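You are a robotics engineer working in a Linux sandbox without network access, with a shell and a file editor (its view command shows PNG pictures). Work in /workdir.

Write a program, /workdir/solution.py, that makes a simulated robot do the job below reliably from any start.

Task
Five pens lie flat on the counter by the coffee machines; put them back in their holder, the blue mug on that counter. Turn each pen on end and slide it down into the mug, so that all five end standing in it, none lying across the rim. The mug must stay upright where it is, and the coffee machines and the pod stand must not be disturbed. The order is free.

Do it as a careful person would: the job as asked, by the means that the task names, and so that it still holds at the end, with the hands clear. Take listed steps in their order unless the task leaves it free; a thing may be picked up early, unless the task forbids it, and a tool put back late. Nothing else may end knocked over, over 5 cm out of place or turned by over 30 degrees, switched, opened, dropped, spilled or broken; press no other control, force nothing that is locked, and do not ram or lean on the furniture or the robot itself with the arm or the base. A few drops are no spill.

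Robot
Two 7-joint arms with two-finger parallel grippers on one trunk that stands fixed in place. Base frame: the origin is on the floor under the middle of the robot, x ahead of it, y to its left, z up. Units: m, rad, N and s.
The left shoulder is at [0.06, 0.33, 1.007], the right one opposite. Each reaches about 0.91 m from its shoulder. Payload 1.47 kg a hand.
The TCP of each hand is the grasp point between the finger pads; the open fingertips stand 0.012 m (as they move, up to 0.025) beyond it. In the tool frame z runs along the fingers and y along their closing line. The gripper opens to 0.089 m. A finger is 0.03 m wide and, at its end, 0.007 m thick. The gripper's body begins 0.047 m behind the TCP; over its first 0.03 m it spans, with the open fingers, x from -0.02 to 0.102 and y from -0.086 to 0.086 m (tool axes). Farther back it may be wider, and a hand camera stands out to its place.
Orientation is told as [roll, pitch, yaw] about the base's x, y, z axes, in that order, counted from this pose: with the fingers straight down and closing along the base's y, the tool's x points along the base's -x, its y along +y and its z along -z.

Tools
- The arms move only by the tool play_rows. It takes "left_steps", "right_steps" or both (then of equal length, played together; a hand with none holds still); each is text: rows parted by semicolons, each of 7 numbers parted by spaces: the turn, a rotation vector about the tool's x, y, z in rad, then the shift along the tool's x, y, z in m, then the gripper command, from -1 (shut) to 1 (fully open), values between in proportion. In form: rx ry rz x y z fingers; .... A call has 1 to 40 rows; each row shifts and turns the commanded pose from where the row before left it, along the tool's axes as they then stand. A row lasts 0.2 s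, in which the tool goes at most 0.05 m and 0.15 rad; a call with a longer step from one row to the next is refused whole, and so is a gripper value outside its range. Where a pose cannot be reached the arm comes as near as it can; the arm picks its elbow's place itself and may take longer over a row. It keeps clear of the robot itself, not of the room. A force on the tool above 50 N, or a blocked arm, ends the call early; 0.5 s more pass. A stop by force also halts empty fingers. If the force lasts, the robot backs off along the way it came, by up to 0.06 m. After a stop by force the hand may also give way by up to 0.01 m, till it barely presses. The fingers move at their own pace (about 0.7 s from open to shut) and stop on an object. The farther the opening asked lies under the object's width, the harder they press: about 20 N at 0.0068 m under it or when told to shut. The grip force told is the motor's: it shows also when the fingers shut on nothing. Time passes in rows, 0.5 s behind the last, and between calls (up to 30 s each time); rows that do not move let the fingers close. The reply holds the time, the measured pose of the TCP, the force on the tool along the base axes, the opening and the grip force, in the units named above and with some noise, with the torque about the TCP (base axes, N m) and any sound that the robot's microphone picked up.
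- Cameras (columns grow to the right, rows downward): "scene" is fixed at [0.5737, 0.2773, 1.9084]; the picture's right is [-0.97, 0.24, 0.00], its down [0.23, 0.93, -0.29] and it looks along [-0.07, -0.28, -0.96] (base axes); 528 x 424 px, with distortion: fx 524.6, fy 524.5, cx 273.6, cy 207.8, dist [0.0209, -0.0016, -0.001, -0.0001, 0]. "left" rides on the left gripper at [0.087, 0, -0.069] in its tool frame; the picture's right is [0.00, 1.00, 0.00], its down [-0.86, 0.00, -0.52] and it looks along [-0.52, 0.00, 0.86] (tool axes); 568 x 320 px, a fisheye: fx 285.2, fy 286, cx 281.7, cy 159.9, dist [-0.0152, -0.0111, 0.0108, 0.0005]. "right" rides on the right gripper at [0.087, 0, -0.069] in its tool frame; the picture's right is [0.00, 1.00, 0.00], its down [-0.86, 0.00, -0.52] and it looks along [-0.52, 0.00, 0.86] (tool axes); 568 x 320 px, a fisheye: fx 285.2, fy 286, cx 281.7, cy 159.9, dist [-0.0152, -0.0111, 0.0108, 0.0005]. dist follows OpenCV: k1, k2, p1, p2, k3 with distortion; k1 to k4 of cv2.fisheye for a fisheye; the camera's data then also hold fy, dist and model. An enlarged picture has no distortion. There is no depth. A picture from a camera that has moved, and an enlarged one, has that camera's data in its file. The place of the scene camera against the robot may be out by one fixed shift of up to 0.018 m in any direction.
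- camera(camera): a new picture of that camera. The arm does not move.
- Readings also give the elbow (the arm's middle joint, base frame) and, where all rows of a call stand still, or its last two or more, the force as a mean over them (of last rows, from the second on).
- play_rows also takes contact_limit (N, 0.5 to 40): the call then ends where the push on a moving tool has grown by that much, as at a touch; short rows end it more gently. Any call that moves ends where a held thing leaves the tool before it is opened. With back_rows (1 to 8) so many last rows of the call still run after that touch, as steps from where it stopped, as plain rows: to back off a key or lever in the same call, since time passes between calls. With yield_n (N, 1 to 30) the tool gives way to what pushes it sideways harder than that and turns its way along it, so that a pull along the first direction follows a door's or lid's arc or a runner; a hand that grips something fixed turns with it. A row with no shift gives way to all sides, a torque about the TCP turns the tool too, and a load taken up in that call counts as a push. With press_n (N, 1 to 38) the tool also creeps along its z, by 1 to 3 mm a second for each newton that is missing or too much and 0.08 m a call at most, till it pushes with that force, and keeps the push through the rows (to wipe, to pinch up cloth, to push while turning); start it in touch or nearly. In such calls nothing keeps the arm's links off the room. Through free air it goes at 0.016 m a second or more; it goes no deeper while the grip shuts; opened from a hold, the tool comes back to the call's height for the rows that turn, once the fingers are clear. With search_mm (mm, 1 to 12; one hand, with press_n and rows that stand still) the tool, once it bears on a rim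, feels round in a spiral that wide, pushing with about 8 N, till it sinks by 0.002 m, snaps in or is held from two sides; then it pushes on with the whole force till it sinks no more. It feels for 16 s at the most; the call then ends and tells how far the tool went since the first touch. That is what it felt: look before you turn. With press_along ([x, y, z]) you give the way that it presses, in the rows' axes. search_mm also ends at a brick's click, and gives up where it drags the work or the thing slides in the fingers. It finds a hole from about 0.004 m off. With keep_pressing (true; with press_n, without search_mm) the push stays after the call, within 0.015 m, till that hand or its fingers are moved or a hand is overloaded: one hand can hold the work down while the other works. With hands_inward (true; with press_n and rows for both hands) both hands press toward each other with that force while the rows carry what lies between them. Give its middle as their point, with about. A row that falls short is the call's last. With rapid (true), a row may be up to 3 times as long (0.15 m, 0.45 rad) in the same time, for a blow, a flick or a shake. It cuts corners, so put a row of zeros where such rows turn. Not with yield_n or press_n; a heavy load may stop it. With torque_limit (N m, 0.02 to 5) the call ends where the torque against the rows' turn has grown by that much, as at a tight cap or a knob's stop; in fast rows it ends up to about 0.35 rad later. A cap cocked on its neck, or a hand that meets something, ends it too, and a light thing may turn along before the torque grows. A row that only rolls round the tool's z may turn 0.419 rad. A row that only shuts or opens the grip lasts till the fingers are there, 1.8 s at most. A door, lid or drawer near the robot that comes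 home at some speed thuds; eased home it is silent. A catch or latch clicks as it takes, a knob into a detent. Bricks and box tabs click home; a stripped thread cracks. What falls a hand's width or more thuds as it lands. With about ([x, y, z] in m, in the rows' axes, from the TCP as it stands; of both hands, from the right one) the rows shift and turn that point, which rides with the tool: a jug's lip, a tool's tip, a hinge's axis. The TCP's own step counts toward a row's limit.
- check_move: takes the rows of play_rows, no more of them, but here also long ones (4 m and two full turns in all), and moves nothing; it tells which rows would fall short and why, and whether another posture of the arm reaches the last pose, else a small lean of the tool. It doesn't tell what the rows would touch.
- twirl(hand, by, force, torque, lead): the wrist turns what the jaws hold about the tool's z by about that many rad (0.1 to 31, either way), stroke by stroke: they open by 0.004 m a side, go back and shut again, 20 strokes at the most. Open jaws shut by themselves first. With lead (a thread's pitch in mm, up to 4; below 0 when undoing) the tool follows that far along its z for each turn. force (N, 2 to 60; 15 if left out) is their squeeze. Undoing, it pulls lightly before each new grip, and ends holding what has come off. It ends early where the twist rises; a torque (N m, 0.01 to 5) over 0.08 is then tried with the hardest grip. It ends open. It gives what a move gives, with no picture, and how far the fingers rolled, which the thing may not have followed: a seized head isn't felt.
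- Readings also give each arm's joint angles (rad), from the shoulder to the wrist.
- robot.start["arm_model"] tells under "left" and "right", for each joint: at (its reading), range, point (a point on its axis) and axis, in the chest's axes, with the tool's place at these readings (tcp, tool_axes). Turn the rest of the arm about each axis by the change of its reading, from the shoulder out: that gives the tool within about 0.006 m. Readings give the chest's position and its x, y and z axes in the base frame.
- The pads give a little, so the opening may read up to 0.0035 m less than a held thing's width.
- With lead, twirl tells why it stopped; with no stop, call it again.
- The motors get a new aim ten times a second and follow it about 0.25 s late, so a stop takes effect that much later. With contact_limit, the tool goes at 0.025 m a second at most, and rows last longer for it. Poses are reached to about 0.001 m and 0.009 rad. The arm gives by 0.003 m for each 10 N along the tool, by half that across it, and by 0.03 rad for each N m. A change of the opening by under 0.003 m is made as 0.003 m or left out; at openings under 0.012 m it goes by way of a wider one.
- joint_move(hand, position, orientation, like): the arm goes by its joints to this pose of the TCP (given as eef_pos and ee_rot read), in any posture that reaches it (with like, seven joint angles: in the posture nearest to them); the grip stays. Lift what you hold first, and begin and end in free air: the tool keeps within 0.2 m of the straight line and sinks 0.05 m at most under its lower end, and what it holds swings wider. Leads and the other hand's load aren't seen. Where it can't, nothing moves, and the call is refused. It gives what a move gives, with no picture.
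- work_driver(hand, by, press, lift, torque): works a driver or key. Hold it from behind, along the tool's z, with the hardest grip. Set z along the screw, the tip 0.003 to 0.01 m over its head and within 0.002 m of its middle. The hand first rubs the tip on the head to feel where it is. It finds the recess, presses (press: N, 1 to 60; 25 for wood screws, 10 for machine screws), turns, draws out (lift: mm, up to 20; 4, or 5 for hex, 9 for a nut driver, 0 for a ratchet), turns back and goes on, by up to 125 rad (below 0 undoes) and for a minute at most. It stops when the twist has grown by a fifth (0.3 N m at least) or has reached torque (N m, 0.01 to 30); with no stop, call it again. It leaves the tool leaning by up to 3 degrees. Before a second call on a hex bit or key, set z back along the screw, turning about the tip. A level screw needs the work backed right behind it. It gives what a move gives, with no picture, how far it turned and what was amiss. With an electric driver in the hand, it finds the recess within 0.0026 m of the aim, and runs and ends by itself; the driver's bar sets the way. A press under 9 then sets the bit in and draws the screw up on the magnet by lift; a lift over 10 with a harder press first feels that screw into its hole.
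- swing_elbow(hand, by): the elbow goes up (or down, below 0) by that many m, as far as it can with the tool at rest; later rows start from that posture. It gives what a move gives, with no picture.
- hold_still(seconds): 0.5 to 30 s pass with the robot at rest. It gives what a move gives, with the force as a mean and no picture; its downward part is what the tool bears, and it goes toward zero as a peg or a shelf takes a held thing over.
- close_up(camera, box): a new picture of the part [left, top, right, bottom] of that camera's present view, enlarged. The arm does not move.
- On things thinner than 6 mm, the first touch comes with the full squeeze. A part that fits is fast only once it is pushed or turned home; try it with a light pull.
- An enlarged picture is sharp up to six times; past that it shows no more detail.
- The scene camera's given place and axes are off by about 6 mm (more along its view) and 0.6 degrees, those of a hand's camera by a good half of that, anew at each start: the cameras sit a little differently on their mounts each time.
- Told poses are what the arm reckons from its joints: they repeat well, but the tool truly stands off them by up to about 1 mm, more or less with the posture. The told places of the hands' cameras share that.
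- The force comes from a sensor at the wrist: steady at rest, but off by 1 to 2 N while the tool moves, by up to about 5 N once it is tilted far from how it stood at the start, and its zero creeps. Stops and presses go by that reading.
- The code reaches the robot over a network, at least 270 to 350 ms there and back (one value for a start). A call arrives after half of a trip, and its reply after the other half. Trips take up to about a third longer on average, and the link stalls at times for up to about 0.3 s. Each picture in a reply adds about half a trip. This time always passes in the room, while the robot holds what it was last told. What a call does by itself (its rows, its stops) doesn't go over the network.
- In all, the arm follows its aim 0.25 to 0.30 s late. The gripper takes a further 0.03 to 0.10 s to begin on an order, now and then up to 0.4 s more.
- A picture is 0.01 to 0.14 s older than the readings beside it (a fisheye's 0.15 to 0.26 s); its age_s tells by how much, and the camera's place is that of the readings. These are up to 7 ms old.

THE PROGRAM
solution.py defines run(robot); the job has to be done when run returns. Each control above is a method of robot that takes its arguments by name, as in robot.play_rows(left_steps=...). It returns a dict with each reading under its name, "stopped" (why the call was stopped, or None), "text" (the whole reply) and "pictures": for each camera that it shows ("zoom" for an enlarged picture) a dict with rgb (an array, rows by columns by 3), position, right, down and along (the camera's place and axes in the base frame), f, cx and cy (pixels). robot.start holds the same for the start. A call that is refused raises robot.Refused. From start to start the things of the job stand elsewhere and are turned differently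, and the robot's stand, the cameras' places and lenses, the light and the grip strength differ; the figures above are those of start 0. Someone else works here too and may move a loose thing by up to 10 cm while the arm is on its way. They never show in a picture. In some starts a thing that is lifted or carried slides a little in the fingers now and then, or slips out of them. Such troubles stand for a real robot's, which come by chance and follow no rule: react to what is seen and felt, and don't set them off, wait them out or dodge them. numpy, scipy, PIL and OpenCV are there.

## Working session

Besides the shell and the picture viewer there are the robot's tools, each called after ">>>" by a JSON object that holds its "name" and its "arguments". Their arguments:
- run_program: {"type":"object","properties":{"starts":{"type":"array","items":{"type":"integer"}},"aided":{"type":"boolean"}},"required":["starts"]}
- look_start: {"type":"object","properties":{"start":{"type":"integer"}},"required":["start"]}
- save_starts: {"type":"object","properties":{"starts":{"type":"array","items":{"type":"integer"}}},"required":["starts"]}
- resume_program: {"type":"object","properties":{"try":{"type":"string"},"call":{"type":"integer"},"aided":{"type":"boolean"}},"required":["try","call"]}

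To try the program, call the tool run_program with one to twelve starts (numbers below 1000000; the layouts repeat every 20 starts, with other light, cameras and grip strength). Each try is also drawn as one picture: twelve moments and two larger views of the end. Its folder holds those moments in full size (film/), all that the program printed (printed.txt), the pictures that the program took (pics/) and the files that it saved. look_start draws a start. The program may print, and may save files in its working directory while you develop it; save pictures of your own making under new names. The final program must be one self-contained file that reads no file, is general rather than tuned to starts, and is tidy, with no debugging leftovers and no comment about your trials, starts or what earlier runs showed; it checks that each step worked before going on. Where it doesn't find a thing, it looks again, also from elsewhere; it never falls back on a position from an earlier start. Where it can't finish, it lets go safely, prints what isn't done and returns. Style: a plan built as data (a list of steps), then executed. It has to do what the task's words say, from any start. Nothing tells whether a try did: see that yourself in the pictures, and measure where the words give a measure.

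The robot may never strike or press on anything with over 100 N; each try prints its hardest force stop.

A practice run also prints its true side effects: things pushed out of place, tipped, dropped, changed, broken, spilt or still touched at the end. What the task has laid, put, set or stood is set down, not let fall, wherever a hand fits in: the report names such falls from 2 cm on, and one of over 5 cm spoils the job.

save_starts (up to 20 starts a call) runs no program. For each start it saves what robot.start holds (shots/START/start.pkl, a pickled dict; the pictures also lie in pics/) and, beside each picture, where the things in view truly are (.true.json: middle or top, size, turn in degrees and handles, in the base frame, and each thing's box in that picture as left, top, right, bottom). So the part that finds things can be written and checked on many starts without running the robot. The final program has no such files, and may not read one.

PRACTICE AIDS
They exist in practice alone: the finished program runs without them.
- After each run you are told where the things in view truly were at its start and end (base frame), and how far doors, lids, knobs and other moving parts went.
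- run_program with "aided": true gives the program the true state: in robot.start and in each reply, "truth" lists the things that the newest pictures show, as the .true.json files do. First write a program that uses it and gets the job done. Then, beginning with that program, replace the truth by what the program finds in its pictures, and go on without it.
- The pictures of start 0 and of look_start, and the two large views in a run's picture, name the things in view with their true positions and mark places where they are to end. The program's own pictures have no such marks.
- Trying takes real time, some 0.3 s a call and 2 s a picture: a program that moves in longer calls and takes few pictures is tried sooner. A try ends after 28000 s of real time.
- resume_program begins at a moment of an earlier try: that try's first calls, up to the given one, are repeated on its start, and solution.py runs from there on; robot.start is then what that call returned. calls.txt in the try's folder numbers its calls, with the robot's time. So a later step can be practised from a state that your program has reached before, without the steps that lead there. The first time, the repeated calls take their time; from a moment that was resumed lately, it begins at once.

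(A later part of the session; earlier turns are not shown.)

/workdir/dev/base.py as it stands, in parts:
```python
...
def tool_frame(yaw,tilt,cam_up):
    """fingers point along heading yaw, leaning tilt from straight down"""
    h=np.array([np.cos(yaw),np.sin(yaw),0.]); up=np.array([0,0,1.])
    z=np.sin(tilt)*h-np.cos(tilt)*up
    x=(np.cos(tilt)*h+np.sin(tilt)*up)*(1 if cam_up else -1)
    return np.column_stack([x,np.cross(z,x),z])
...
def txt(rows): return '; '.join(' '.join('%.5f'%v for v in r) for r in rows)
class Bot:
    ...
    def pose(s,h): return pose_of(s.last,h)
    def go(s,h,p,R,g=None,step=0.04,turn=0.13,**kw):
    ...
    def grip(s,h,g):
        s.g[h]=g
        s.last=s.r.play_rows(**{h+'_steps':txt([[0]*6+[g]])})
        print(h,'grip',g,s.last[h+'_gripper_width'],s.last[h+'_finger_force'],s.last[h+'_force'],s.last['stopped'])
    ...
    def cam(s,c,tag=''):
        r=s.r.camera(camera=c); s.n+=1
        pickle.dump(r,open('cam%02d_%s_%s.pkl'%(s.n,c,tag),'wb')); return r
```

View /workdir/runs/003_start0/film.png

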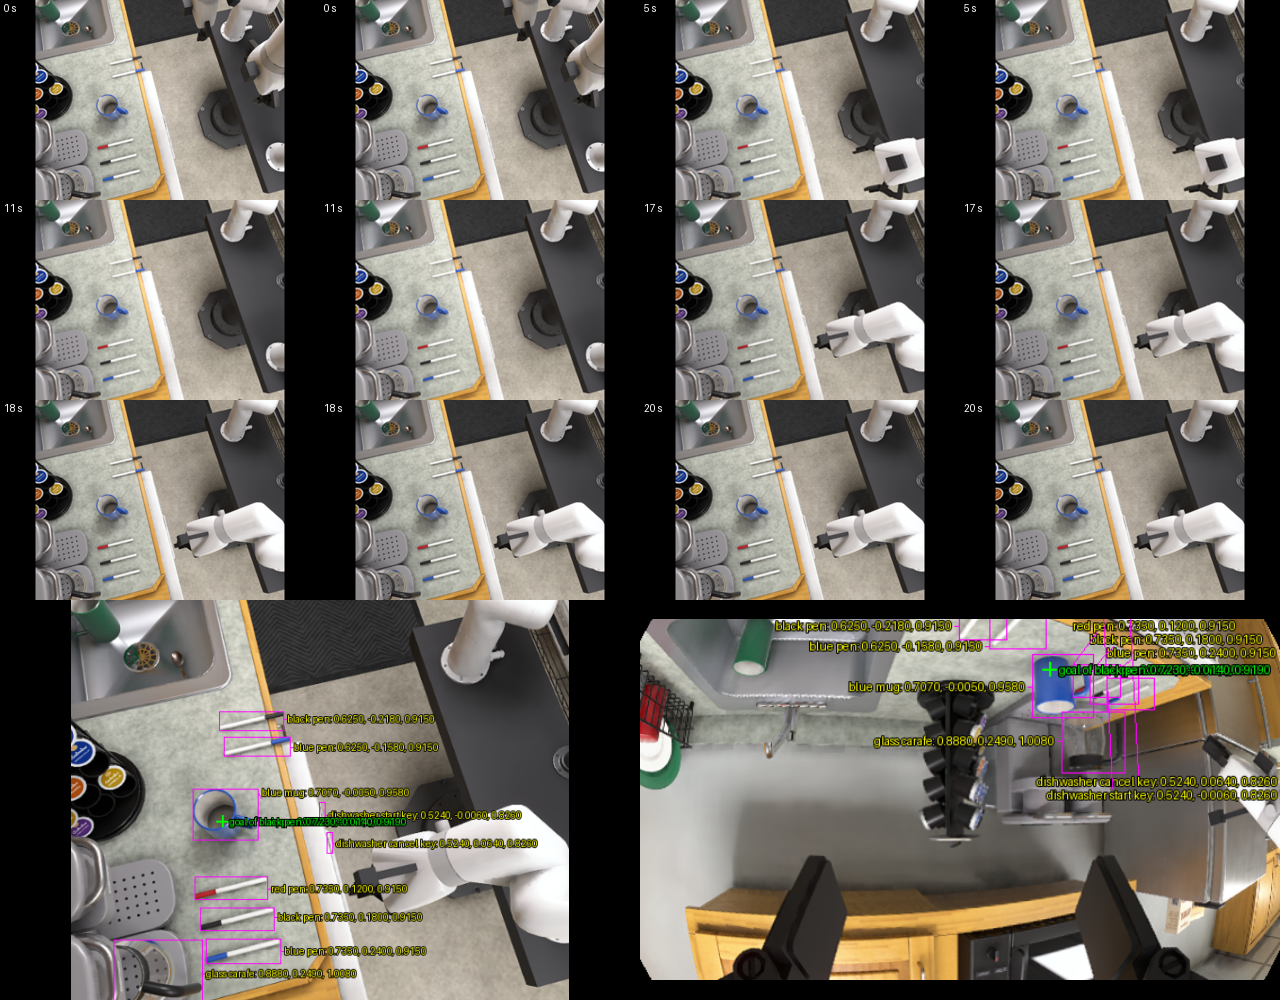

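View /workdir/m0.png

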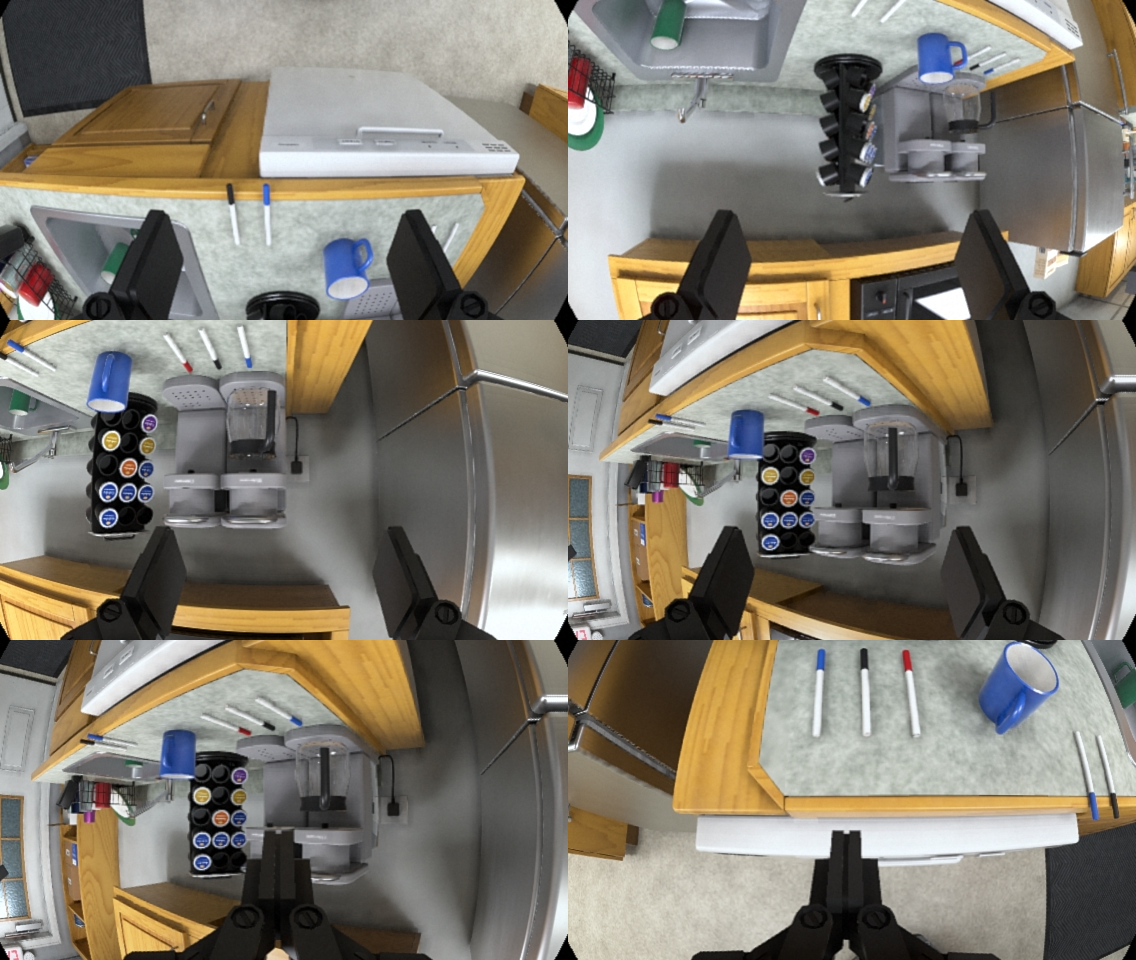

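```bash
cd /workdir && cat >> dev/base.py <<'E'
def roll(b,h,ang):
    n=int(np.ceil(abs(ang)/0.3))
    b.last=b.r.play_rows(**{h+'_steps':txt([[0,0,ang/n,0,0,0,b.g[h]]]*n)})
    print(h,'roll',b.last[h+'_joint angles'],b.last['stopped'],b.last[h+'_gripper_width'],b.last['clock'])
def gcmd(w): return 2*w/0.089-1
E
cat > dev/e2.py <<'E'
def run(robot):
    b=Bot(robot); D=np.radians
    b.go('right',[0.4,-0.35,1.2],tool_frame(0,D(10),False))
    b.go('left',[0.5,0.2,1.2],tool_frame(D(-15),D(15),False))
    roll(b,'left',-np.pi)
    for w in (0.035,0.011):
      for t in (0,10,20,30,45,60):
        R=tool_frame(0,D(t),True)
        b.go('left',[0.61,0.19,0.955],R,g=gcmd(w))
        b.go('left',[0.61,0.19,0.92],R,step=0.002,contact_limit=3)
        print('TOUCH',w,t,b.last['left_eef_pos'],b.last['left_ee_rot'],b.last['left_force'],b.last['left_gripper_width'])
        if t==45: print(b.last['text'])
        b.go('left',[0.61,0.19,0.955],R)
    b.go('left',[0.61,0.19,1.1],R)
E
cat dev/base.py dev/e2.py > solution.py
```

```text
(no output)
```

>>> {"name": "run_program", "arguments": {"starts": [0], "aided": true}}

```text
start 0: the program ran to its end; ended at 82 s after 40 calls; force stops 0; side effects: none; picture: runs/004_start0/film.png
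truly, at the start (base frame, m): blue pen middle [0.735, 0.24, 0.915], turned 90.0 degrees; blue mug middle [0.707, -0.005, 0.958], turned 150.0 degrees; black pen middle [0.735, 0.18, 0.915], turned 90.0 degrees; red pen middle [0.735, 0.12, 0.915], turned 90.0 degrees; blue pen middle [0.625, -0.158, 0.915], turned -90.0 degrees; black pen middle [0.625, -0.218, 0.915], turned -90.0 degrees; dishwasher start key middle [0.524, -0.006, 0.826], slid to -0.0 (shut 0.0, open 0.002)
truly, at the end (base frame, m): blue pen middle [0.735, 0.24, 0.915], turned 90.0 degrees; blue mug middle [0.707, -0.005, 0.958], turned 150.0 degrees; black pen middle [0.735, 0.18, 0.915], turned 90.0 degrees; red pen middle [0.735, 0.12, 0.915], turned 90.0 degrees; blue pen middle [0.625, -0.158, 0.915], turned -90.0 degrees; black pen middle [0.625, -0.218, 0.915], turned -90.0 degrees; glass carafe middle [0.888, 0.249, 1.008], turned 155.0 degrees; dishwasher cancel key middle [0.524, 0.064, 0.826], slid to -0.0 (shut 0.0, open 0.002); dishwasher start key middle [0.524, -0.006, 0.826], slid to -0.0 (shut 0.0, open 0.002); carafe brewer lid middle [0.955, 0.238, 1.215], turned to -0.0 degrees (shut 0.0, open 75.0); pod brewer lid middle [0.955, 0.095, 1.215], turned to -0.0 degrees (shut 0.0, open 75.0); carafe brewer middle [1.012, 0.237, 1.055], turned -90.0 degrees; pod brewer middle [1.012, 0.095, 1.055], turned -90.0 degrees; morning roast coffee pod middle [0.898, -0.127, 1.147], turned -149.0 degrees; vanilla coffee pod middle [0.898, -0.127, 1.024], turned -148.0 degrees; morning roast coffee pod middle [0.898, -0.127, 1.208], turned -148.0 degrees
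truly, parts that move: dishwasher start key slides from 0 (shut) to 2 (open) mm: -0 at the start, -0 to -0 on the way, -0 at the end; dishwasher cancel key slides from 0 (shut) to 2 (open) mm: -0 at the start, -0 to -0 on the way, -0 at the end; carafe brewer lid turns from 0 (shut) to 75 (open) degrees: -0 at the start, -0 to -0 on the way, -0 at the end; pod brewer lid turns from 0 (shut) to 75 (open) degrees: -0 at the start, -0 to -0 on the way, -0 at the end; dishwasher door turns from 0 (shut) to 90 (open) degrees: 0 at the start, 0 to 0 on the way, 0 at the end
 0.052, -0.161, 2.269, -1.236, 0.133, 1.372] F [0.7, -0.5, -2.0] w 0.0107 t 69.7 []
left go [0.61 0.19 0.92] err [-0.0003  0.0004  0.018 ] 0.002 stop stopped in row 11 (left hand): the force on the tool changed by as much as was asked; the commanded pose now lies on the row's line, as far along as the tool got j [0.34, 0.093, -0.175, 2.255, -1.382, 0.106, 1.51] F [1.1, -0.4, -1.5] w 0.0107 t 72.9 []
TOUCH 0.011 45 [0.6097, 0.1904, 0.938] [-0.002, 0.784, 3.14] [1.1, -0.4, -1.5] 0.0107
clock: 72.9
left_eef_pos: [0.6097, 0.1904, 0.938]
left_ee_rot: [-0.002, 0.784, 3.14]
left_force: [1.1, -0.4, -1.5]
left_torque: [0.02, -0.11, 0.03]
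left_gripper_width: 0.0107
left_finger_force: 0.0
left_joint angles: [0.34, 0.093, -0.175, 2.255, -1.382, 0.106, 1.51]
left_elbow: [0.1369, 0.3119, 1.2939]
right_eef_pos: [0.4009, -0.349, 1.2002]
right_ee_rot: [-0.002, -0.176, 0.002]
right_force: [0.1, -0.2, -0.2]
right_torque: [0.02, 0.0, 0.01]
right_gripper_width: 0.0887
right_finger_force: 0.1
right_joint angles: [0.831, -0.646, -0.508, 1.873, -0.367, 1.672, -2.826]
right_elbow: [-0.0149, -0.45, 1.2691]
left joints allow a turn about the tool's z of: [4.538, -1.571]
chest position: [0.0002, -0.0002, 1.007]
chest axes: [[1.0, 0.0, 0.0], [0.0, 1.0, 0.0], [0.0, 0.0, 1.0]]
stopped in row 11 (left hand): the force on the tool changed by as much as was asked; the commanded pose now lies on the row's line, as far along as the tool got
left go [0.61  0.19  0.955] err [-0.0004 -0.0004 -0.0003] 0.002 stop None j [0.335, 0.052, -0.159, 2.274, -1.236, 0.126, 1.365] F [1.1, -0.6, -1.7] w 0.0107 t 74.2 []
left go [0.61  0.19  0.955] err [ 0.0005 -0.0001  0.001 ] 0.004 stop None j [0.37, 0.052, -0.127, 2.239, -2.29, 0.276, 2.44] F [0.8, -0.2, -2.4] w 0.0107 t 75.7 []
left go [0.61 0.19 0.92] err [-0.0003  0.0002  0.0156] 0.004 stop stopped in row 13 (left hand): the force on the tool changed by as much as was asked; the commanded pose now lies on the row's line, as far along as the tool got j [0.367, 0.091, -0.112, 2.246, -2.361, 0.312, 2.529] F [1.1, -0.3, -1.5] w 0.0107 t 79.2 []
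TOUCH 0.011 60 [0.6097, 0.1902, 0.9356] [0.003, 1.047, -3.135] [1.1, -0.3, -1.5] 0.0107
left go [0.61  0.19  0.955] err [ 0.0002  0.0002 -0.0006] 0.003 stop None j [0.361, 0.056, -0.122, 2.238, -2.306, 0.271, 2.45] F [0.9, -0.2, -2.7] w 0.0107 t 80.3 []
left go [0.61 0.19 1.1 ] err [-0.0006 -0.0002  0.0002] 0.006 stop None j [0.342, -0.188, -0.138, 2.241, -1.332, 0.194, 1.408] F [0.7, -0.3, -2.4] w 0.0107 t 82.2 []
```

```bash
cd /workdir/runs/004_start0; grep TOUCH printed.txt; grep -E "0.92\]" printed.txt | sed 's/.* j //' | cut -c1-80; cd /workdir; cat > dev/camlib.py <<'E'
import numpy as np, cv2, json, pickle
def load(png):
    d=json.load(open(png[:-4]+'.json'))
    d={k:(np.array(v) if isinstance(v,list) else v) for k,v in d.items()}
    d['rgb']=cv2.imread(png)[:,:,::-1].copy(); return d
def project(c,P):
    q=np.asarray(P,float)-c['position']; x,y,z=q@c['right'],q@c['down'],q@c['along']
    m=c.get('model'); k=c.get('dist')
    if m=='fisheye':
        r=np.hypot(x,y)+1e-12; t=np.arctan2(r,z); s=t*(1+k[0]*t**2+k[1]*t**4+k[2]*t**6+k[3]*t**8)/r
        a,b=x*s,y*s
    else:
        a,b=x/z,y/z
        if k is not None:
            r2=a*a+b*b; s=1+k[0]*r2+k[1]*r2**2+k[4]*r2**3
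            a,b=a*s+2*k[2]*a*b+k[3]*(r2+2*a*a), b*s+k[2]*(r2+2*b*b)+2*k[3]*a*b
    return np.stack([c['cx']+c['f']*a,c['cy']+c.get('fy',c['f'])*b],-1)
def ray(c,uv):
    a=(uv[0]-c['cx'])/c['f']; b=(uv[1]-c['cy'])/c.get('fy',c['f']); k=c.get('dist')
    if c.get('model')=='fisheye':
        td=np.hypot(a,b)+1e-12; t=td
        for _ in range(8): t=td/(1+k[0]*t**2+k[1]*t**4+k[2]*t**6+k[3]*t**8)
        v=[a/td*np.sin(t),b/td*np.sin(t),np.cos(t)]
    else:
        if k is not None:
            s=1+k[0]*(a*a+b*b); a/=s;b/=s
        v=[a,b,1]
    v=v[0]*c['right']+v[1]*c['down']+v[2]*c['along']; return v/np.linalg.norm(v)
def topview(c,z,x0,x1,y0,y1,res):
    X,Y=np.meshgrid(np.arange(x1,x0,-res),np.arange(y1,y0,-res),indexing='ij')
    uv=project(c,np.stack([X,Y,np.full_like(X,z)],-1)).astype(np.float32)
    return cv2.remap(c['rgb'],uv[...,0],uv[...,1],cv2.INTER_LINEAR)
E
python3 - <<'E'
import sys; sys.path.insert(0,'dev')
from camlib import *
# overlay guessed obstacle boxes on survey pictures
boxes=[((0.83,0.02,0.91),(1.15,0.31,0.945)),((0.85,0.02,1.12),(1.15,0.31,1.25)),((0.78,0.27,0.95),(0.83,0.31,1.09)),((0.88,-0.2,0.91),(1.09,0.0,1.26))]
out=[]
for f in ['runs/003_start0/pics/002_right.png','runs/003_start0/pics/005_left.png','runs/003_start0/pics/007_left.png','shots/1/pics/000_scene.png']:
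    c=load(f); im=cv2.resize(c['rgb'],None,fx=3,fy=3,interpolation=cv2.INTER_CUBIC)
    for a,b in boxes:
        for ax in range(3):
            for i in (0,1):
                for j in (0,1):
                    p=np.zeros((20,3)); o=[k for k in range(3) if k!=ax]
                    p[:,ax]=np.linspace(a[ax],b[ax],20); p[:,o[0]]=(a,b)[i][o[0]]; p[:,o[1]]=(a,b)[j][o[1]]
                    cv2.polylines(im,[((project(c,p)+.5)*3).astype(np.int32)],False,(0,255,0),1)
    out.append(im)
cv2.imwrite('m0.png',np.vstack([np.hstack([out[0][:700,650:1450],out[1][:700,200:1000]]),np.hstack([out[2][100:800,500:1300],out[3][550:1250,:800]])])[:,:,::-1])
E
```

```text
TOUCH 0.035 0 [0.609, 0.1899, 0.934] [-0.004, -0.002, -3.14] [-0.2, 0.1, 0.2] 0.0348
TOUCH 0.035 10 [0.6101, 0.1897, 0.9363] [0.0, 0.173, -3.136] [0.2, 0.5, -0.4] 0.0348
TOUCH 0.035 20 [0.6099, 0.1898, 0.9377] [0.0, 0.351, 3.138] [0.4, -0.1, -0.5] 0.0348
TOUCH 0.035 30 [0.6096, 0.1896, 0.9382] [0.003, 0.527, 3.142] [0.6, -0.4, -0.6] 0.0348
TOUCH 0.035 45 [0.61, 0.1895, 0.9377] [0.0, 0.78, -3.138] [0.8, -0.4, -1.0] 0.0348
TOUCH 0.035 60 [0.6109, 0.1899, 0.9354] [-0.003, 1.047, 3.135] [1.1, -0.1, -1.8] 0.0348
TOUCH 0.011 0 [0.6103, 0.19, 0.9346] [0.002, 0.002, -3.141] [-0.4, 0.0, 0.5] 0.0107
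TOUCH 0.011 10 [0.6103, 0.1898, 0.9368] [-0.004, 0.175, 3.142] [0.0, -0.4, 0.0] 0.0107
TOUCH 0.011 20 [0.6102, 0.1902, 0.9381] [0.001, 0.349, -3.14] [0.3, -0.2, -0.6] 0.0107
TOUCH 0.011 30 [0.6108, 0.1904, 0.9386] [-0.003, 0.522, 3.142] [0.8, -0.2, -0.7] 0.0107
TOUCH 0.011 45 [0.6097, 0.1904, 0.938] [-0.002, 0.784, 3.14] [1.1, -0.4, -1.5] 0.0107
TOUCH 0.011 60 [0.6097, 0.1902, 0.9356] [0.003, 1.047, -3.135] [1.1, -0.3, -1.5] 0.0107
[0.241, 0.353, 0.012, 1.677, -0.007, 1.114, 0.257] F [-0.2, 0.1, 0.2] w 0.0348 t
[0.258, 0.236, 0.005, 1.885, -0.063, 0.855, 0.305] F [0.2, 0.5, -0.4] w 0.0348 t
[0.276, 0.143, -0.005, 2.073, -0.162, 0.59, 0.387] F [0.4, -0.1, -0.5] w 0.0348 
[0.293, 0.091, -0.037, 2.224, -0.375, 0.337, 0.581] F [0.6, -0.4, -0.6] w 0.0348
[0.332, 0.094, -0.162, 2.255, -1.37, 0.113, 1.503] F [0.8, -0.4, -1.0] w 0.0348 
[0.358, 0.094, -0.105, 2.241, -2.375, 0.307, 2.532] F [1.1, -0.1, -1.8] w 0.0348
[0.248, 0.351, 0.002, 1.679, 0.0, 1.11, 0.25] F [-0.4, 0.0, 0.5] w 0.0107 t 50.2
[0.269, 0.234, -0.005, 1.885, -0.063, 0.855, 0.302] F [0.0, -0.4, 0.0] w 0.0107 
[0.284, 0.145, -0.016, 2.07, -0.157, 0.595, 0.386] F [0.3, -0.2, -0.6] w 0.0107 
[0.305, 0.094, -0.047, 2.213, -0.375, 0.351, 0.581] F [0.8, -0.2, -0.7] w 0.0107
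[0.34, 0.093, -0.175, 2.255, -1.382, 0.106, 1.51] F [1.1, -0.4, -1.5] w 0.0107 t
[0.367, 0.091, -0.112, 2.246, -2.361, 0.312, 2.529] F [1.1, -0.3, -1.5] w 0.0107
```

View /workdir/m0.png

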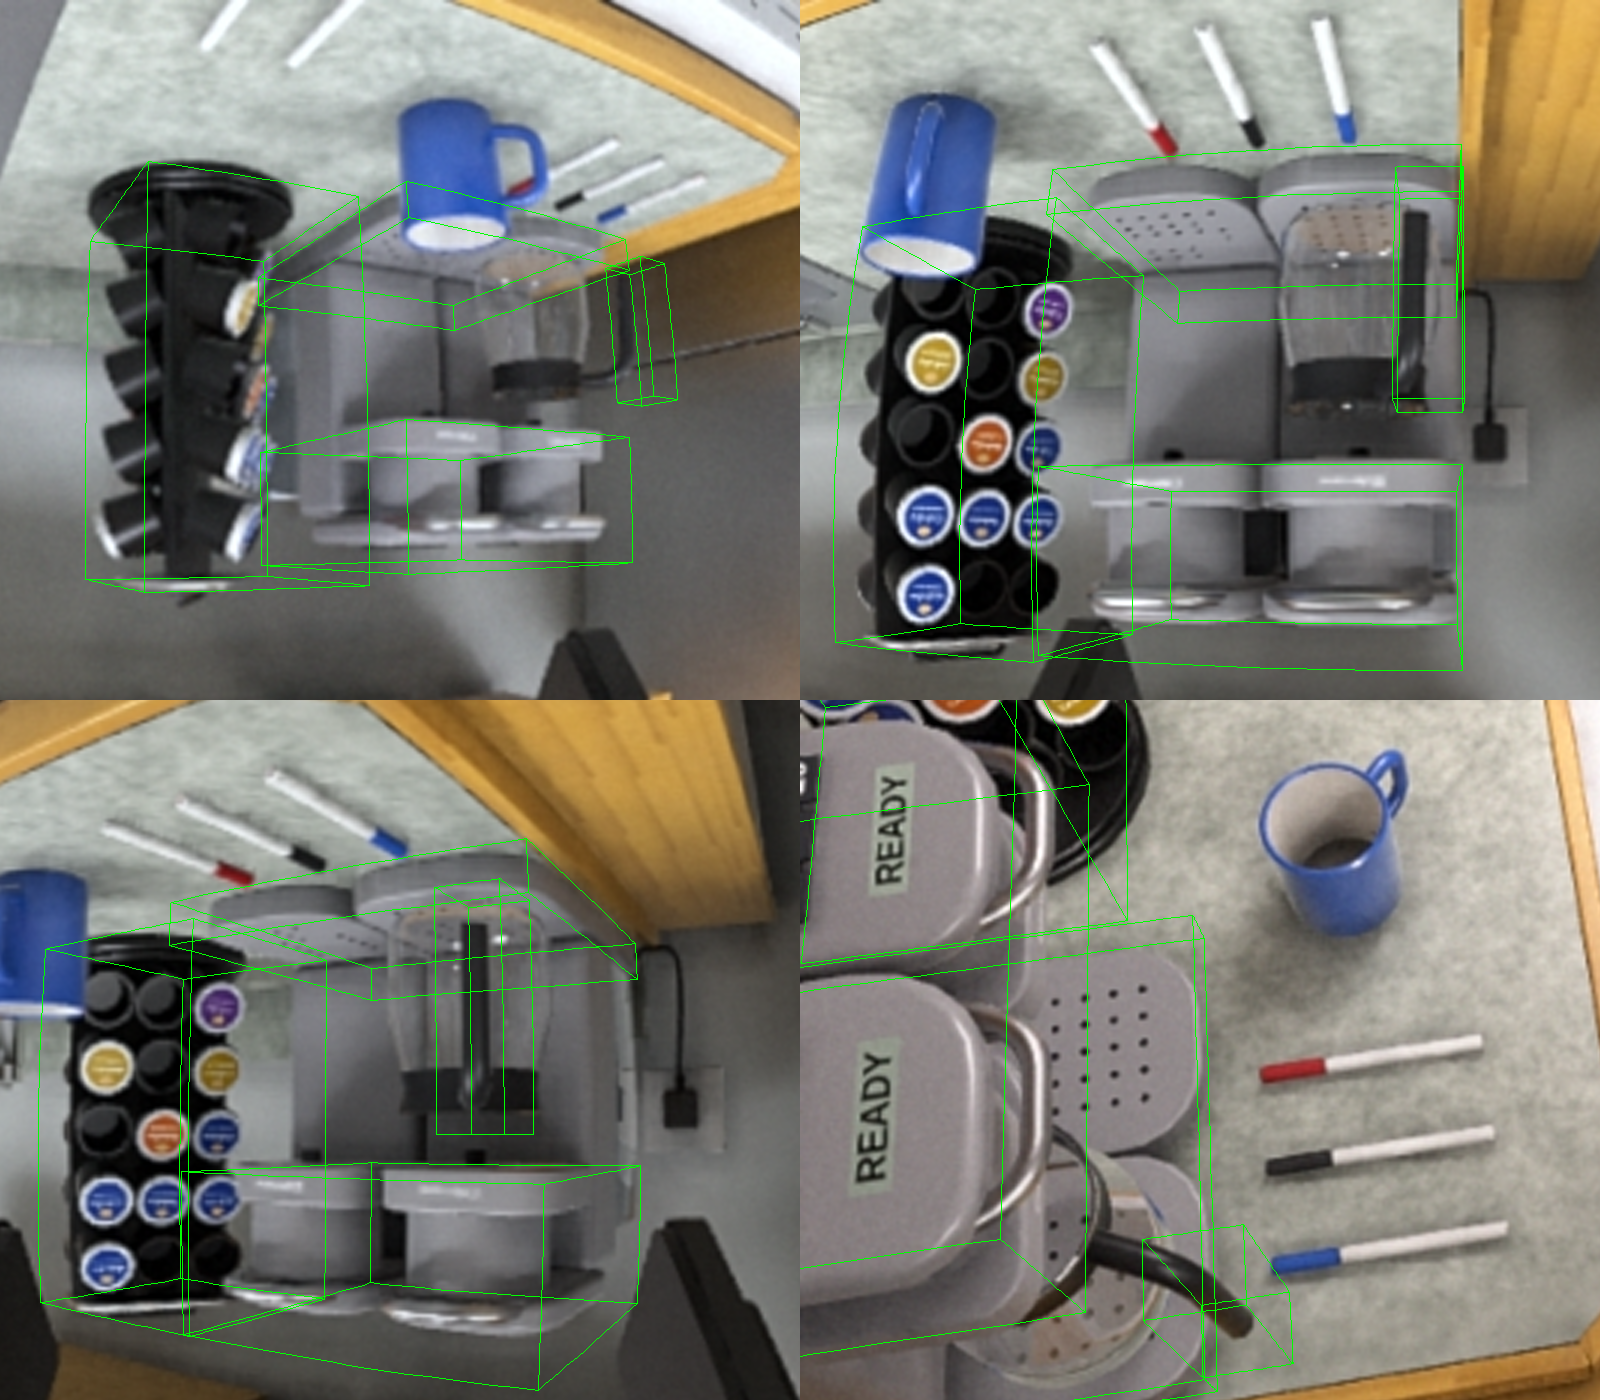

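```bash
cd /workdir && cat >> dev/base.py <<'E'
import re
def allow(b,h):
    m=re.search(h+r" joints allow a turn about the tool's z of: \[(.*?), (.*?)\]",b.last['text'])
    return (float(m[1]),float(m[2])) if m else None
def proj(c,P):
    q=np.asarray(P,float)-c['position']; return np.array([c['cx']+c['f']*(q@c['right'])/(q@c['along']),c['cy']+c['f']*(q@c['down'])/(q@c['along'])])
def zoom_at(robot,c,P,half=45):
    u,v=proj(c,P); return robot.close_up(camera='scene',box=[int(u-half*1.245),int(v-half),int(u+half*1.245),int(v+half)])
def show(r,what='pen'):
    for o in r.get('truth',[]):
        if 'pen' in o['name'] or 'mug' in o['name']: print('      ',o['name'],o['centre'],o['yaw'],o['tilt'],o['foot_top_z'])
E
cat > dev/e3.py <<'E'
def run(robot):
    b=Bot(robot); D=np.radians; phi=D(40)
    T=robot.start['truth']; sc=robot.start['pictures']['scene']
    pens=[np.array(o['centre']) for o in T if o['name'].endswith('pen')]
    m=[o for o in T if 'mug' in o['name']][0]; a=D(m['yaw'])
    mug=np.array(m['centre'])-0.0195*np.array([np.cos(a),np.sin(a),0])
    pens.sort(key=lambda p:(p[1]<mug[1],abs(p[1]-mug[1])))
    side={'left':1,'right':-1}
    park={h:np.array([0.5,0.3*side[h],1.2]) for h in side}
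    for h in side:
        b.go(h,park[h],tool_frame(0,D(25),False),g=gcmd(0.035))
        al=allow(b,h); roll(b,h,np.pi if al[0]>-al[1] else -np.pi)
    C=np.array([-0.015,0,0.0246])
    for k,p in enumerate(pens):
        h='left' if p[1]>mug[1] else 'right'
        R=tool_frame(0,phi,True)
        corner=np.array([p[0]-0.07+0.018,p[1],0.91]); tcp=corner-R@C
        b.go(h,tcp+[0,0,0.1],R,g=gcmd(0.035)); b.cam(h,'above')
        b.go(h,tcp+[0,0,0.008],R); b.cam(h,'low')
        b.go(h,tcp-[0,0,0.004],R,step=0.002,contact_limit=3)
        b.go(h,b.pose(h)[0]+[0,0,0.001],R)
        b.grip(h,-1)
        q,Q=b.pose(h); foot_t=Q.T@(np.array([p[0]+0.07,q[1],0.9155])-q); d_t=Q.T@np.array([1.,0,0])
        b.cam(h,'gripped')
        b.go(h,[q[0],q[1],1.16],R); show(b.cam(h,'lifted'))
        al=allow(b,h); print('allow',al); roll(b,h,np.pi if al[0]>-al[1] else -np.pi)
        head=np.arctan2(mug[1]-0.33*side[h],mug[0]-0.06)*0.8
        R=tool_frame(head,np.pi/2-phi,False)
        ang=D([0,72,-72,144,-144][k]); u=np.array([np.cos(ang),np.sin(ang),0])
        foot=np.array([mug[0],mug[1],0])+0.013*u
        b.go(h,foot+[0,0,1.03]-R@foot_t,R); show(b.cam(h,'over')); b.cam('right' if h=='left' else 'left','other'); zoom_at(robot,sc,[mug[0],mug[1],1.0])
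        b.go(h,foot+[0,0,0.91]-R@foot_t,R,step=0.005,contact_limit=2)
        q,Q=b.pose(h); f=q+Q@foot_t; print('FOOT',f)
        R2=Rot.from_rotvec(D(9)*np.cross([0,0,1],u)).as_matrix()@R
        b.go(h,f+[0,0,0.001]-R2@foot_t,R2,turn=0.05,step=0.01)
        show(b.cam(h,'in'))
        b.grip(h,gcmd(0.025))
        q,Q=b.pose(h)
        b.go(h,q-0.03*Q[:,2]+[0,0,0.04],Q)
        b.go(h,park[h],tool_frame(0,D(35),False))
        al=allow(b,h); print('allow',al); roll(b,h,np.pi if al[0]>-al[1] else -np.pi)
        show(zoom_at(robot,sc,[mug[0],mug[1],1.0]))
E
cat dev/base.py dev/e3.py > solution.py
```

```text
(no output)
```

>>> {"name": "run_program", "arguments": {"starts": [0], "aided": true}}

```text
start 0: the program ran to its end; ended at 204 s after 119 calls; force stops 0; side effects: none; picture: runs/005_start0/film.png
truly, at the start (base frame, m): blue pen middle [0.735, 0.24, 0.915], turned 90.0 degrees; blue mug middle [0.707, -0.005, 0.958], turned 150.0 degrees; black pen middle [0.735, 0.18, 0.915], turned 90.0 degrees; red pen middle [0.735, 0.12, 0.915], turned 90.0 degrees; blue pen middle [0.625, -0.158, 0.915], turned -90.0 degrees; black pen middle [0.625, -0.218, 0.915], turned -90.0 degrees; dishwasher start key middle [0.524, -0.006, 0.826], slid to -0.0 (shut 0.0, open 0.002)
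truly, at the end (base frame, m): blue pen middle [0.733, -0.039, 0.986], turned -103.0 degrees; blue mug middle [0.707, -0.005, 0.958], turned 150.0 degrees; black pen middle [0.682, 0.178, 0.915], turned 87.0 degrees; red pen middle [0.75, -0.014, 0.986], turned -103.0 degrees; blue pen middle [0.701, -0.003, 0.984], turned 98.0 degrees; black pen middle [0.702, -0.03, 0.985], turned 101.0 degrees; morning roast coffee pod middle [0.898, -0.127, 1.208], turned -148.0 degrees; morning roast coffee pod middle [0.898, -0.127, 1.147], turned -149.0 degrees; dishwasher cancel key middle [0.524, 0.064, 0.826], slid to -0.0 (shut 0.0, open 0.002); glass carafe middle [0.888, 0.249, 1.008], turned 155.0 degrees
truly, parts that move: dishwasher start key slides from 0 (shut) to 2 (open) mm: -0 at the start, -0 to -0 on the way, -0 at the end; dishwasher cancel key slides from 0 (shut) to 2 (open) mm: -0 at the start, -0 to -0 on the way, -0 at the end; pod brewer lid turns from 0 (shut) to 75 (open) degrees: -0 at the start, -0 to -0 on the way, -0 at the end; carafe brewer lid turns from 0 (shut) to 75 (open) degrees: -0 at the start, -0 to -0 on the way, -0 at the end; pod carousel rack turns from 0 (shut) to 360 (open) degrees: -0 at the start, -0 to -0 on the way, -0 at the end
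 black pen [0.625, -0.218, 1.138] -89.0 90 [1.131, 1.144]
allow (3.491, -3.665)
right roll [0.604, -0.339, -0.288, 2.1, -0.435, 0.731, -2.609] None 0.0107 182.4
right go [ 0.692 -0.03   1.156] err [0.0001 0.0008 0.0006] 0.007 stop None j [0.667, 0.215, -0.236, 1.655, -0.093, 0.408, -2.965] F [0.2, 0.2, 0.1] w 0.0107 t 184.7 []
       blue pen [0.733, -0.039, 0.986] -103.0 170 [0.915, 1.056]
       blue mug [0.707, -0.005, 0.958] 150.0 0 [0.91, 1.005]
       black pen [0.682, 0.178, 0.915] 87.0 90 [0.909, 0.922]
       red pen [0.75, -0.014, 0.986] -103.0 170 [0.916, 1.056]
       blue pen [0.701, -0.003, 0.984] 98.0 15 [0.915, 1.054]
       black pen [0.714, -0.022, 1.099] 101.0 1 [1.029, 1.169]
right go [ 0.692 -0.03   1.036] err [0.0001 0.0004 0.0079] 0.007 stop stopped in row 25 (right hand): the force on the tool changed by as much as was asked; the commanded pose now lies on the row's line, as far along as the tool got j [0.545, 0.297, -0.127, 1.866, -0.246, 0.108, -2.822] F [-0.1, -0.4, 1.8] w 0.0107 t 192.5 []
FOOT [ 0.7139478  -0.02138237  0.91805155]
right go [ 0.677 -0.041  1.04 ] err [ 0.0003 -0.001  -0.0001] 0.003 stop None j [0.737, 0.274, -0.374, 2.035, -0.33, -0.182, -2.688] F [0.0, -0.4, 0.3] w 0.0107 t 194.2 []
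       blue pen [0.733, -0.039, 0.986] -103.0 170 [0.915, 1.056]
       blue mug [0.707, -0.005, 0.958] 150.0 0 [0.91, 1.005]
       black pen [0.682, 0.178, 0.915] 87.0 90 [0.909, 0.922]
       red pen [0.75, -0.014, 0.986] -103.0 170 [0.916, 1.056]
       blue pen [0.701, -0.003, 0.984] 98.0 15 [0.915, 1.054]
       black pen [0.706, -0.028, 0.986] 101.0 9 [0.916, 1.056]
right grip -0.4382022471910112 0.0252 0.0 [0.0, -0.2, 0.7] None
right go [ 0.654 -0.051  1.096] err [-0.0001 -0.0001  0.0001] 0.002 stop None j [0.754, 0.105, -0.37, 2.068, -0.37, -0.049, -2.69] F [0.0, -0.4, 0.8] w 0.0252 t 197.6 []
right go [ 0.5 -0.3  1.2] err [-0.0009  0.0007 -0.001 ] 0.006 stop None j [0.578, -0.59, -0.333, 2.119, -0.386, 1.0, -2.787] F [-0.1, 0.1, 0.7] w 0.0252 t 200.2 []
allow (6.283, -0.698)
right roll [-0.113, -0.55, 0.148, 2.128, 0.066, 0.948, 0.017] None 0.0252 203.3
       blue pen [0.733, -0.039, 0.986] -103.0 170 [0.915, 1.056]
       blue mug [0.707, -0.005, 0.958] 150.0 0 [0.91, 1.005]
       black pen [0.682, 0.178, 0.915] 87.0 90 [0.909, 0.922]
       red pen [0.75, -0.014, 0.986] -103.0 170 [0.916, 1.056]
       blue pen [0.701, -0.003, 0.984] 98.0 15 [0.915, 1.054]
       black pen [0.702, -0.03, 0.985] 101.0 12 [0.915, 1.055]
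```

```bash
cd /workdir/runs/005_start0; sed 's/stopped in row.*as far along as the tool got/TOUCH/; s/err \[[^]]*\]//' printed.txt | grep -vE "blue mug|^ +blue pen \[0.735, 0.24|0.625, -0.(158|218), 0.915" | head -75 | cut -c1-170; ls pics/*.png | tr '\n' ' ' | sed 's/pics\///g'; cat > /workdir/dev/mont.py <<'E'
import sys,cv2,numpy as np
cols=int(sys.argv[1]); w=int(sys.argv[2]); fs=sys.argv[3:]
ims=[]
for f in fs:
    im=cv2.imread(f); s=w/im.shape[1]; im=cv2.resize(im,None,fx=s,fy=s,interpolation=cv2.INTER_AREA)
    cv2.putText(im,'/'.join(f.split('/')[-3::2])[-26:-4],(3,13),0,0.45,(0,255,255),1); ims.append(im)
rows=[]
for i in range(0,len(ims),cols):
    r=ims[i:i+cols]; H=max(a.shape[0] for a in r)
    row=np.zeros((H,w*cols,3),np.uint8)
    for j,a in enumerate(r): row[:a.shape[0],j*w:j*w+a.shape[1]]=a[:,:w]
    rows.append(row)
cv2.imwrite('/workdir/m0.png',np.vstack(rows))
E
python3 /workdir/dev/mont.py 4 450 $(ls pics/*.png | sed -n 4,19p)
```

```text
left go [0.5 0.3 1.2]  0.003 stop None j [0.559, -0.45, -0.342, 1.925, -0.25, 1.218, -2.892] F [0.4, -0.5, -0.8] w 0.0348 t 2.3 []
left roll [-0.026, -0.415, 0.082, 1.93, 0.012, 1.192, 0.052] None 0.0348 5.5
right go [ 0.5 -0.3  1.2]  0.004 stop None j [0.84, -0.503, -0.524, 1.915, -0.393, 1.258, -2.782] F [-0.2, 0.2, 1.1] w 0.0348 t 7.6 []
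right roll [0.229, -0.414, -0.105, 1.927, -0.099, 1.194, 0.14] None 0.0348 10.7
left go [0.679 0.12  1.038]  0.006 stop None j [0.054, 0.206, 0.328, 1.854, -0.641, 0.503, 0.831] F [0.9, 0.1, -1.9] w 0.0348 t 13.5 []
left go [0.679 0.12  0.946]  0.002 stop None j [0.136, 0.325, 0.208, 1.932, -0.92, 0.337, 1.11] F [0.8, -0.2, -1.3] w 0.0348 t 15.6 []
left go [0.679 0.12  0.934]  0.003 stop TOUCH j [0.145, 0.339, 0.194, 1.934, -0.944, 0.325, 1.133] F [1.2, -0.2, -0.9] w 0.0348 t 18.4 []
left go [0.679 0.12  0.939]  0.003 stop None j [0.145, 0.337, 0.195, 1.934, -0.941, 0.326, 1.131] F [0.8, 0.0, -1.5] w 0.0348 t 19.5 []
left grip -1 0.0096 19.4 [0.8, -0.1, -1.6] None
left go [0.679 0.12  1.16 ]  0.009 stop None j [0.061, 0.157, 0.363, 1.587, -0.436, 0.803, 0.611] F [1.0, -0.2, -2.2] w 0.0096 t 23.8 []
       black pen [0.735, 0.18, 0.915] 90.0 90 [0.908, 0.922]
       red pen [0.735, 0.121, 1.136] 90.0 90 [1.13, 1.142]
allow (3.665, -2.443)
left roll [-0.134, 0.171, 0.581, 1.588, -0.501, 0.808, -2.485] None 0.0096 27.6
left go [ 0.715 -0.005  1.156]  0.004 stop None j [-0.061, 0.424, 0.688, 1.44, -0.641, 0.546, -2.655] F [0.7, 0.1, -2.2] w 0.0096 t 29.4 []
       black pen [0.735, 0.18, 0.915] 90.0 90 [0.908, 0.922]
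       red pen [0.738, -0.014, 1.101] -103.0 180 [1.031, 1.171]
left go [ 0.715 -0.005  1.036]  0.003 stop TOUCH j [0.019, 0.476, 0.51, 1.635, -0.873, 0.284, -2.4] F [0.6, -0.1, -0.9] w 0.0096 t 37.1 []
FOOT [ 0.73661447 -0.01548356  0.91510976]
left go [ 0.735 -0.006  1.044]  0.006 stop None j [-0.035, 0.602, 0.658, 1.429, -0.665, 0.539, -2.644] F [0.4, 0.1, -1.1] w 0.0096 t 38.9 []
       black pen [0.735, 0.18, 0.915] 90.0 90 [0.908, 0.922]
       red pen [0.749, -0.014, 0.986] -103.0 171 [0.916, 1.056]
left grip -0.4382022471910112 0.0249 0.1 [0.2, 0.2, -2.0] None
left go [0.717 0.003 1.106]  0.003 stop None j [-0.094, 0.501, 0.737, 1.412, -0.571, 0.654, -2.714] F [0.4, 0.3, -1.5] w 0.0249 t 42.4 []
left go [0.5 0.3 1.2]  0.003 stop None j [0.021, -0.543, 0.052, 2.128, -0.017, 0.944, -3.06] F [0.6, -0.2, -1.4] w 0.0249 t 46.2 []
allow (0.698, -6.283)
left roll [-0.614, -0.639, 0.476, 2.112, 0.424, 1.018, -0.253] None 0.0249 50.2
       black pen [0.735, 0.18, 0.915] 90.0 90 [0.908, 0.922]
       red pen [0.75, -0.014, 0.986] -103.0 170 [0.916, 1.056]
left go [0.679 0.18  1.038]  0.009 stop None j [-1.819, -0.278, 2.018, 1.969, 0.148, 0.377, 0.192] F [1.1, 0.0, -1.2] w 0.0348 t 53.3 []
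left go [0.679 0.18  0.946]  0.003 stop None j [-2.037, -0.403, 2.29, 2.08, 0.363, 0.131, 0.058] F [0.4, -0.6, -1.7] w 0.0348 t 55.4 []
left go [0.679 0.18  0.934]  0.009 stop TOUCH j [-2.068, -0.403, 2.328, 2.089, 0.377, 0.112, 0.033] F [0.3, -0.4, -1.4] w 0.0348 t 58.1 []
left go [0.678 0.179 0.939]  0.009 stop None j [-2.039, -0.414, 2.295, 2.086, 0.368, 0.117, 0.054] F [1.0, -0.5, -1.7] w 0.0348 t 59.2 []
left grip -1 0.0096 19.9 [0.7, -0.5, -1.6] None
left go [0.678 0.179 1.16 ]  0.006 stop stopped in row 6 (left hand): the held thing left the tool; the commanded pose is now the measured one j [-1.667, -0.22, 1.834, 1.
       black pen [0.682, 0.178, 0.915] 87.0 90 [0.909, 0.922]
       red pen [0.75, -0.014, 0.986] -103.0 170 [0.916, 1.056]
allow (3.316, -3.316)
left roll [-1.618, -0.752, 1.422, 1.66, 0.913, 0.934, 2.882] None 0.0 67.0
left go [0.705 0.006 1.157]  0.009 stop None j [-1.688, -0.747, 1.717, 1.473, 1.115, 0.735, 2.632] F [0.6, 0.1, -1.7] w 0.0 t 69.7 []
       black pen [0.682, 0.178, 0.915] 87.0 90 [0.909, 0.922]
       red pen [0.75, -0.014, 0.986] -103.0 170 [0.916, 1.056]
left go [0.705 0.006 1.037]  0.005 stop None j [-1.698, -0.791, 1.913, 1.655, 1.333, 0.489, 2.429] F [0.6, 0.1, -1.9] w 0.0 t 78.2 []
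FOOT [ 0.72741952 -0.00463114  0.91070036]
left go [0.711 0.023 1.037]  0.005 stop None j [-1.772, -0.712, 1.969, 1.669, 1.449, 0.532, 2.349] F [0.4, 0.1, -2.1] w 0.0 t 79.9 []
       black pen [0.682, 0.178, 0.915] 87.0 90 [0.909, 0.922]
       red pen [0.75, -0.014, 0.986] -103.0 170 [0.916, 1.056]
left grip -0.4382022471910112 0.0249 0.0 [0.3, -0.1, -2.0] None
left go [0.691 0.034 1.097]  0.002 stop None j [-1.637, -0.623, 1.812, 1.71, 1.292, 0.59, 2.457] F [0.5, 0.3, -2.2] w 0.0249 t 83.3 []
left go [0.5 0.3 1.2]  0.009 stop None j [-1.031, -0.817, 0.665, 2.079, 0.752, 1.189, 2.663] F [0.4, -0.2, -1.8] w 0.0249 t 86.0 []
allow (6.283, -0.524)
left roll [-0.318, -0.581, 0.286, 2.129, 0.209, 0.958, -0.094] None 0.0249 89.1
       black pen [0.682, 0.178, 0.915] 87.0 90 [0.909, 0.922]
       red pen [0.75, -0.014, 0.986] -103.0 170 [0.916, 1.056]
left go [0.679 0.24  1.038]  0.008 stop None j [-0.426, 0.112, 0.588, 2.018, -0.431, 0.37, 0.492] F [0.9, -0.2, -1.5] w 0.0348 t 92.3 []
left go [0.679 0.24  0.946]  0.003 stop None j [-0.281, 0.253, 0.391, 2.084, -0.843, 0.182, 0.848] F [0.9, -0.3, -1.4] w 0.0348 t 94.5 []
left go [0.679 0.24  0.934]  0.003 stop TOUCH j [-0.262, 0.269, 0.365, 2.084, -0.883, 0.166, 0.885] F [1.1, -0.3, -1.6] w 0.0348 t 97.4 []
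left go [0.679 0.241 0.939]  0.002 stop None j [-0.262, 0.267, 0.367, 2.084, -0.88, 0.169, 0.883] F [0.8, -0.3, -1.9] w 0.0348 t 98.5 []
left grip -1 0.0096 19.7 [0.9, -0.5, -1.5] None
left go [0.679 0.241 1.16 ]  0.006 stop None j [-0.4, 0.024, 0.579, 1.763, -0.206, 0.679, 0.293] F [1.0, -0.2, -2.1] w 0.0096 t 102.7 []
       blue pen [0.734, 0.24, 1.137] 90.0 89 [1.13, 1.144]
       black pen [0.682, 0.178, 0.915] 87.0 90 [0.909, 0.922]
       red pen [0.75, -0.014, 0.986] -103.0 170 [0.916, 1.056]
allow (3.316, -2.618)
left roll [-0.393, 0.021, 0.571, 1.768, -0.209, 0.674, -2.843] None 0.0096 106.4
left go [ 0.707 -0.018  1.156]  0.003 stop None j [-0.054, 0.422, 0.712, 1.443, -0.693, 0.562, -2.602] F [0.9, 0.5, -2.2] w 0.0096 t 108.7 []
       blue pen [0.729, -0.028, 1.101] -103.0 180 [1.031, 1.171]
       black pen [0.682, 0.178, 0.915] 87.0 90 [0.909, 0.922]
       red pen [0.75, -0.014, 0.986] -103.0 170 [0.916, 1.056]
left go [ 0.707 -0.018  1.036]  0.008 stop TOUCH j [0.019, 0.476, 0.539, 1.635, -0.923, 0.304, -2.342] F [0.8, 0.1, -1.0] w 0.0096 t 116.5 []
FOOT [ 0.72721722 -0.02934442  0.91561049]
left go [ 0.712 -0.04   1.044]  0.007 stop None j [0.12, 0.555, 0.555, 1.452, -0.901, 0.578, -2.468] F [0.8, -0.1, -1.6] w 0.0096 t 118.2 []
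       blue pen [0.733, -0.039, 0.986] -103.0 171 [0.915, 1.056]
       black pen [0.682, 0.178, 0.915] 87.0 90 [0.909, 0.922]
       red pen [0.75, -0.014, 0.986] -103.0 170 [0.916, 1.056]
000_left.png 000_right.png 000_scene.png 008_left.png 010_left.png 016_left.png 018_left.png 022_left.png 023_right.png 024_zoom.png 028_left.png 035_zoom.png 037_left.png 040_left.png 045_left.png 047_left.png 051_left.png 052_right.png 053_zoom.png 057_left.png 064_zoom.png 066_left.png 069_left.png 074_left.png 076_left.png 080_left.png 081_right.png 082_zoom.png 086_left.png 092_zoom.png 094_right.png 097_right.png 101_right.png 104_right.png 107_right.png 108_left.png 109_zoom.png 113_right.png 119_zoom.png 121_right.png 123_right.png 128_right.png 130_right.png 134_right.png 135_left.png 136_zoom.png 139_right.png 145_zoom.png 
```

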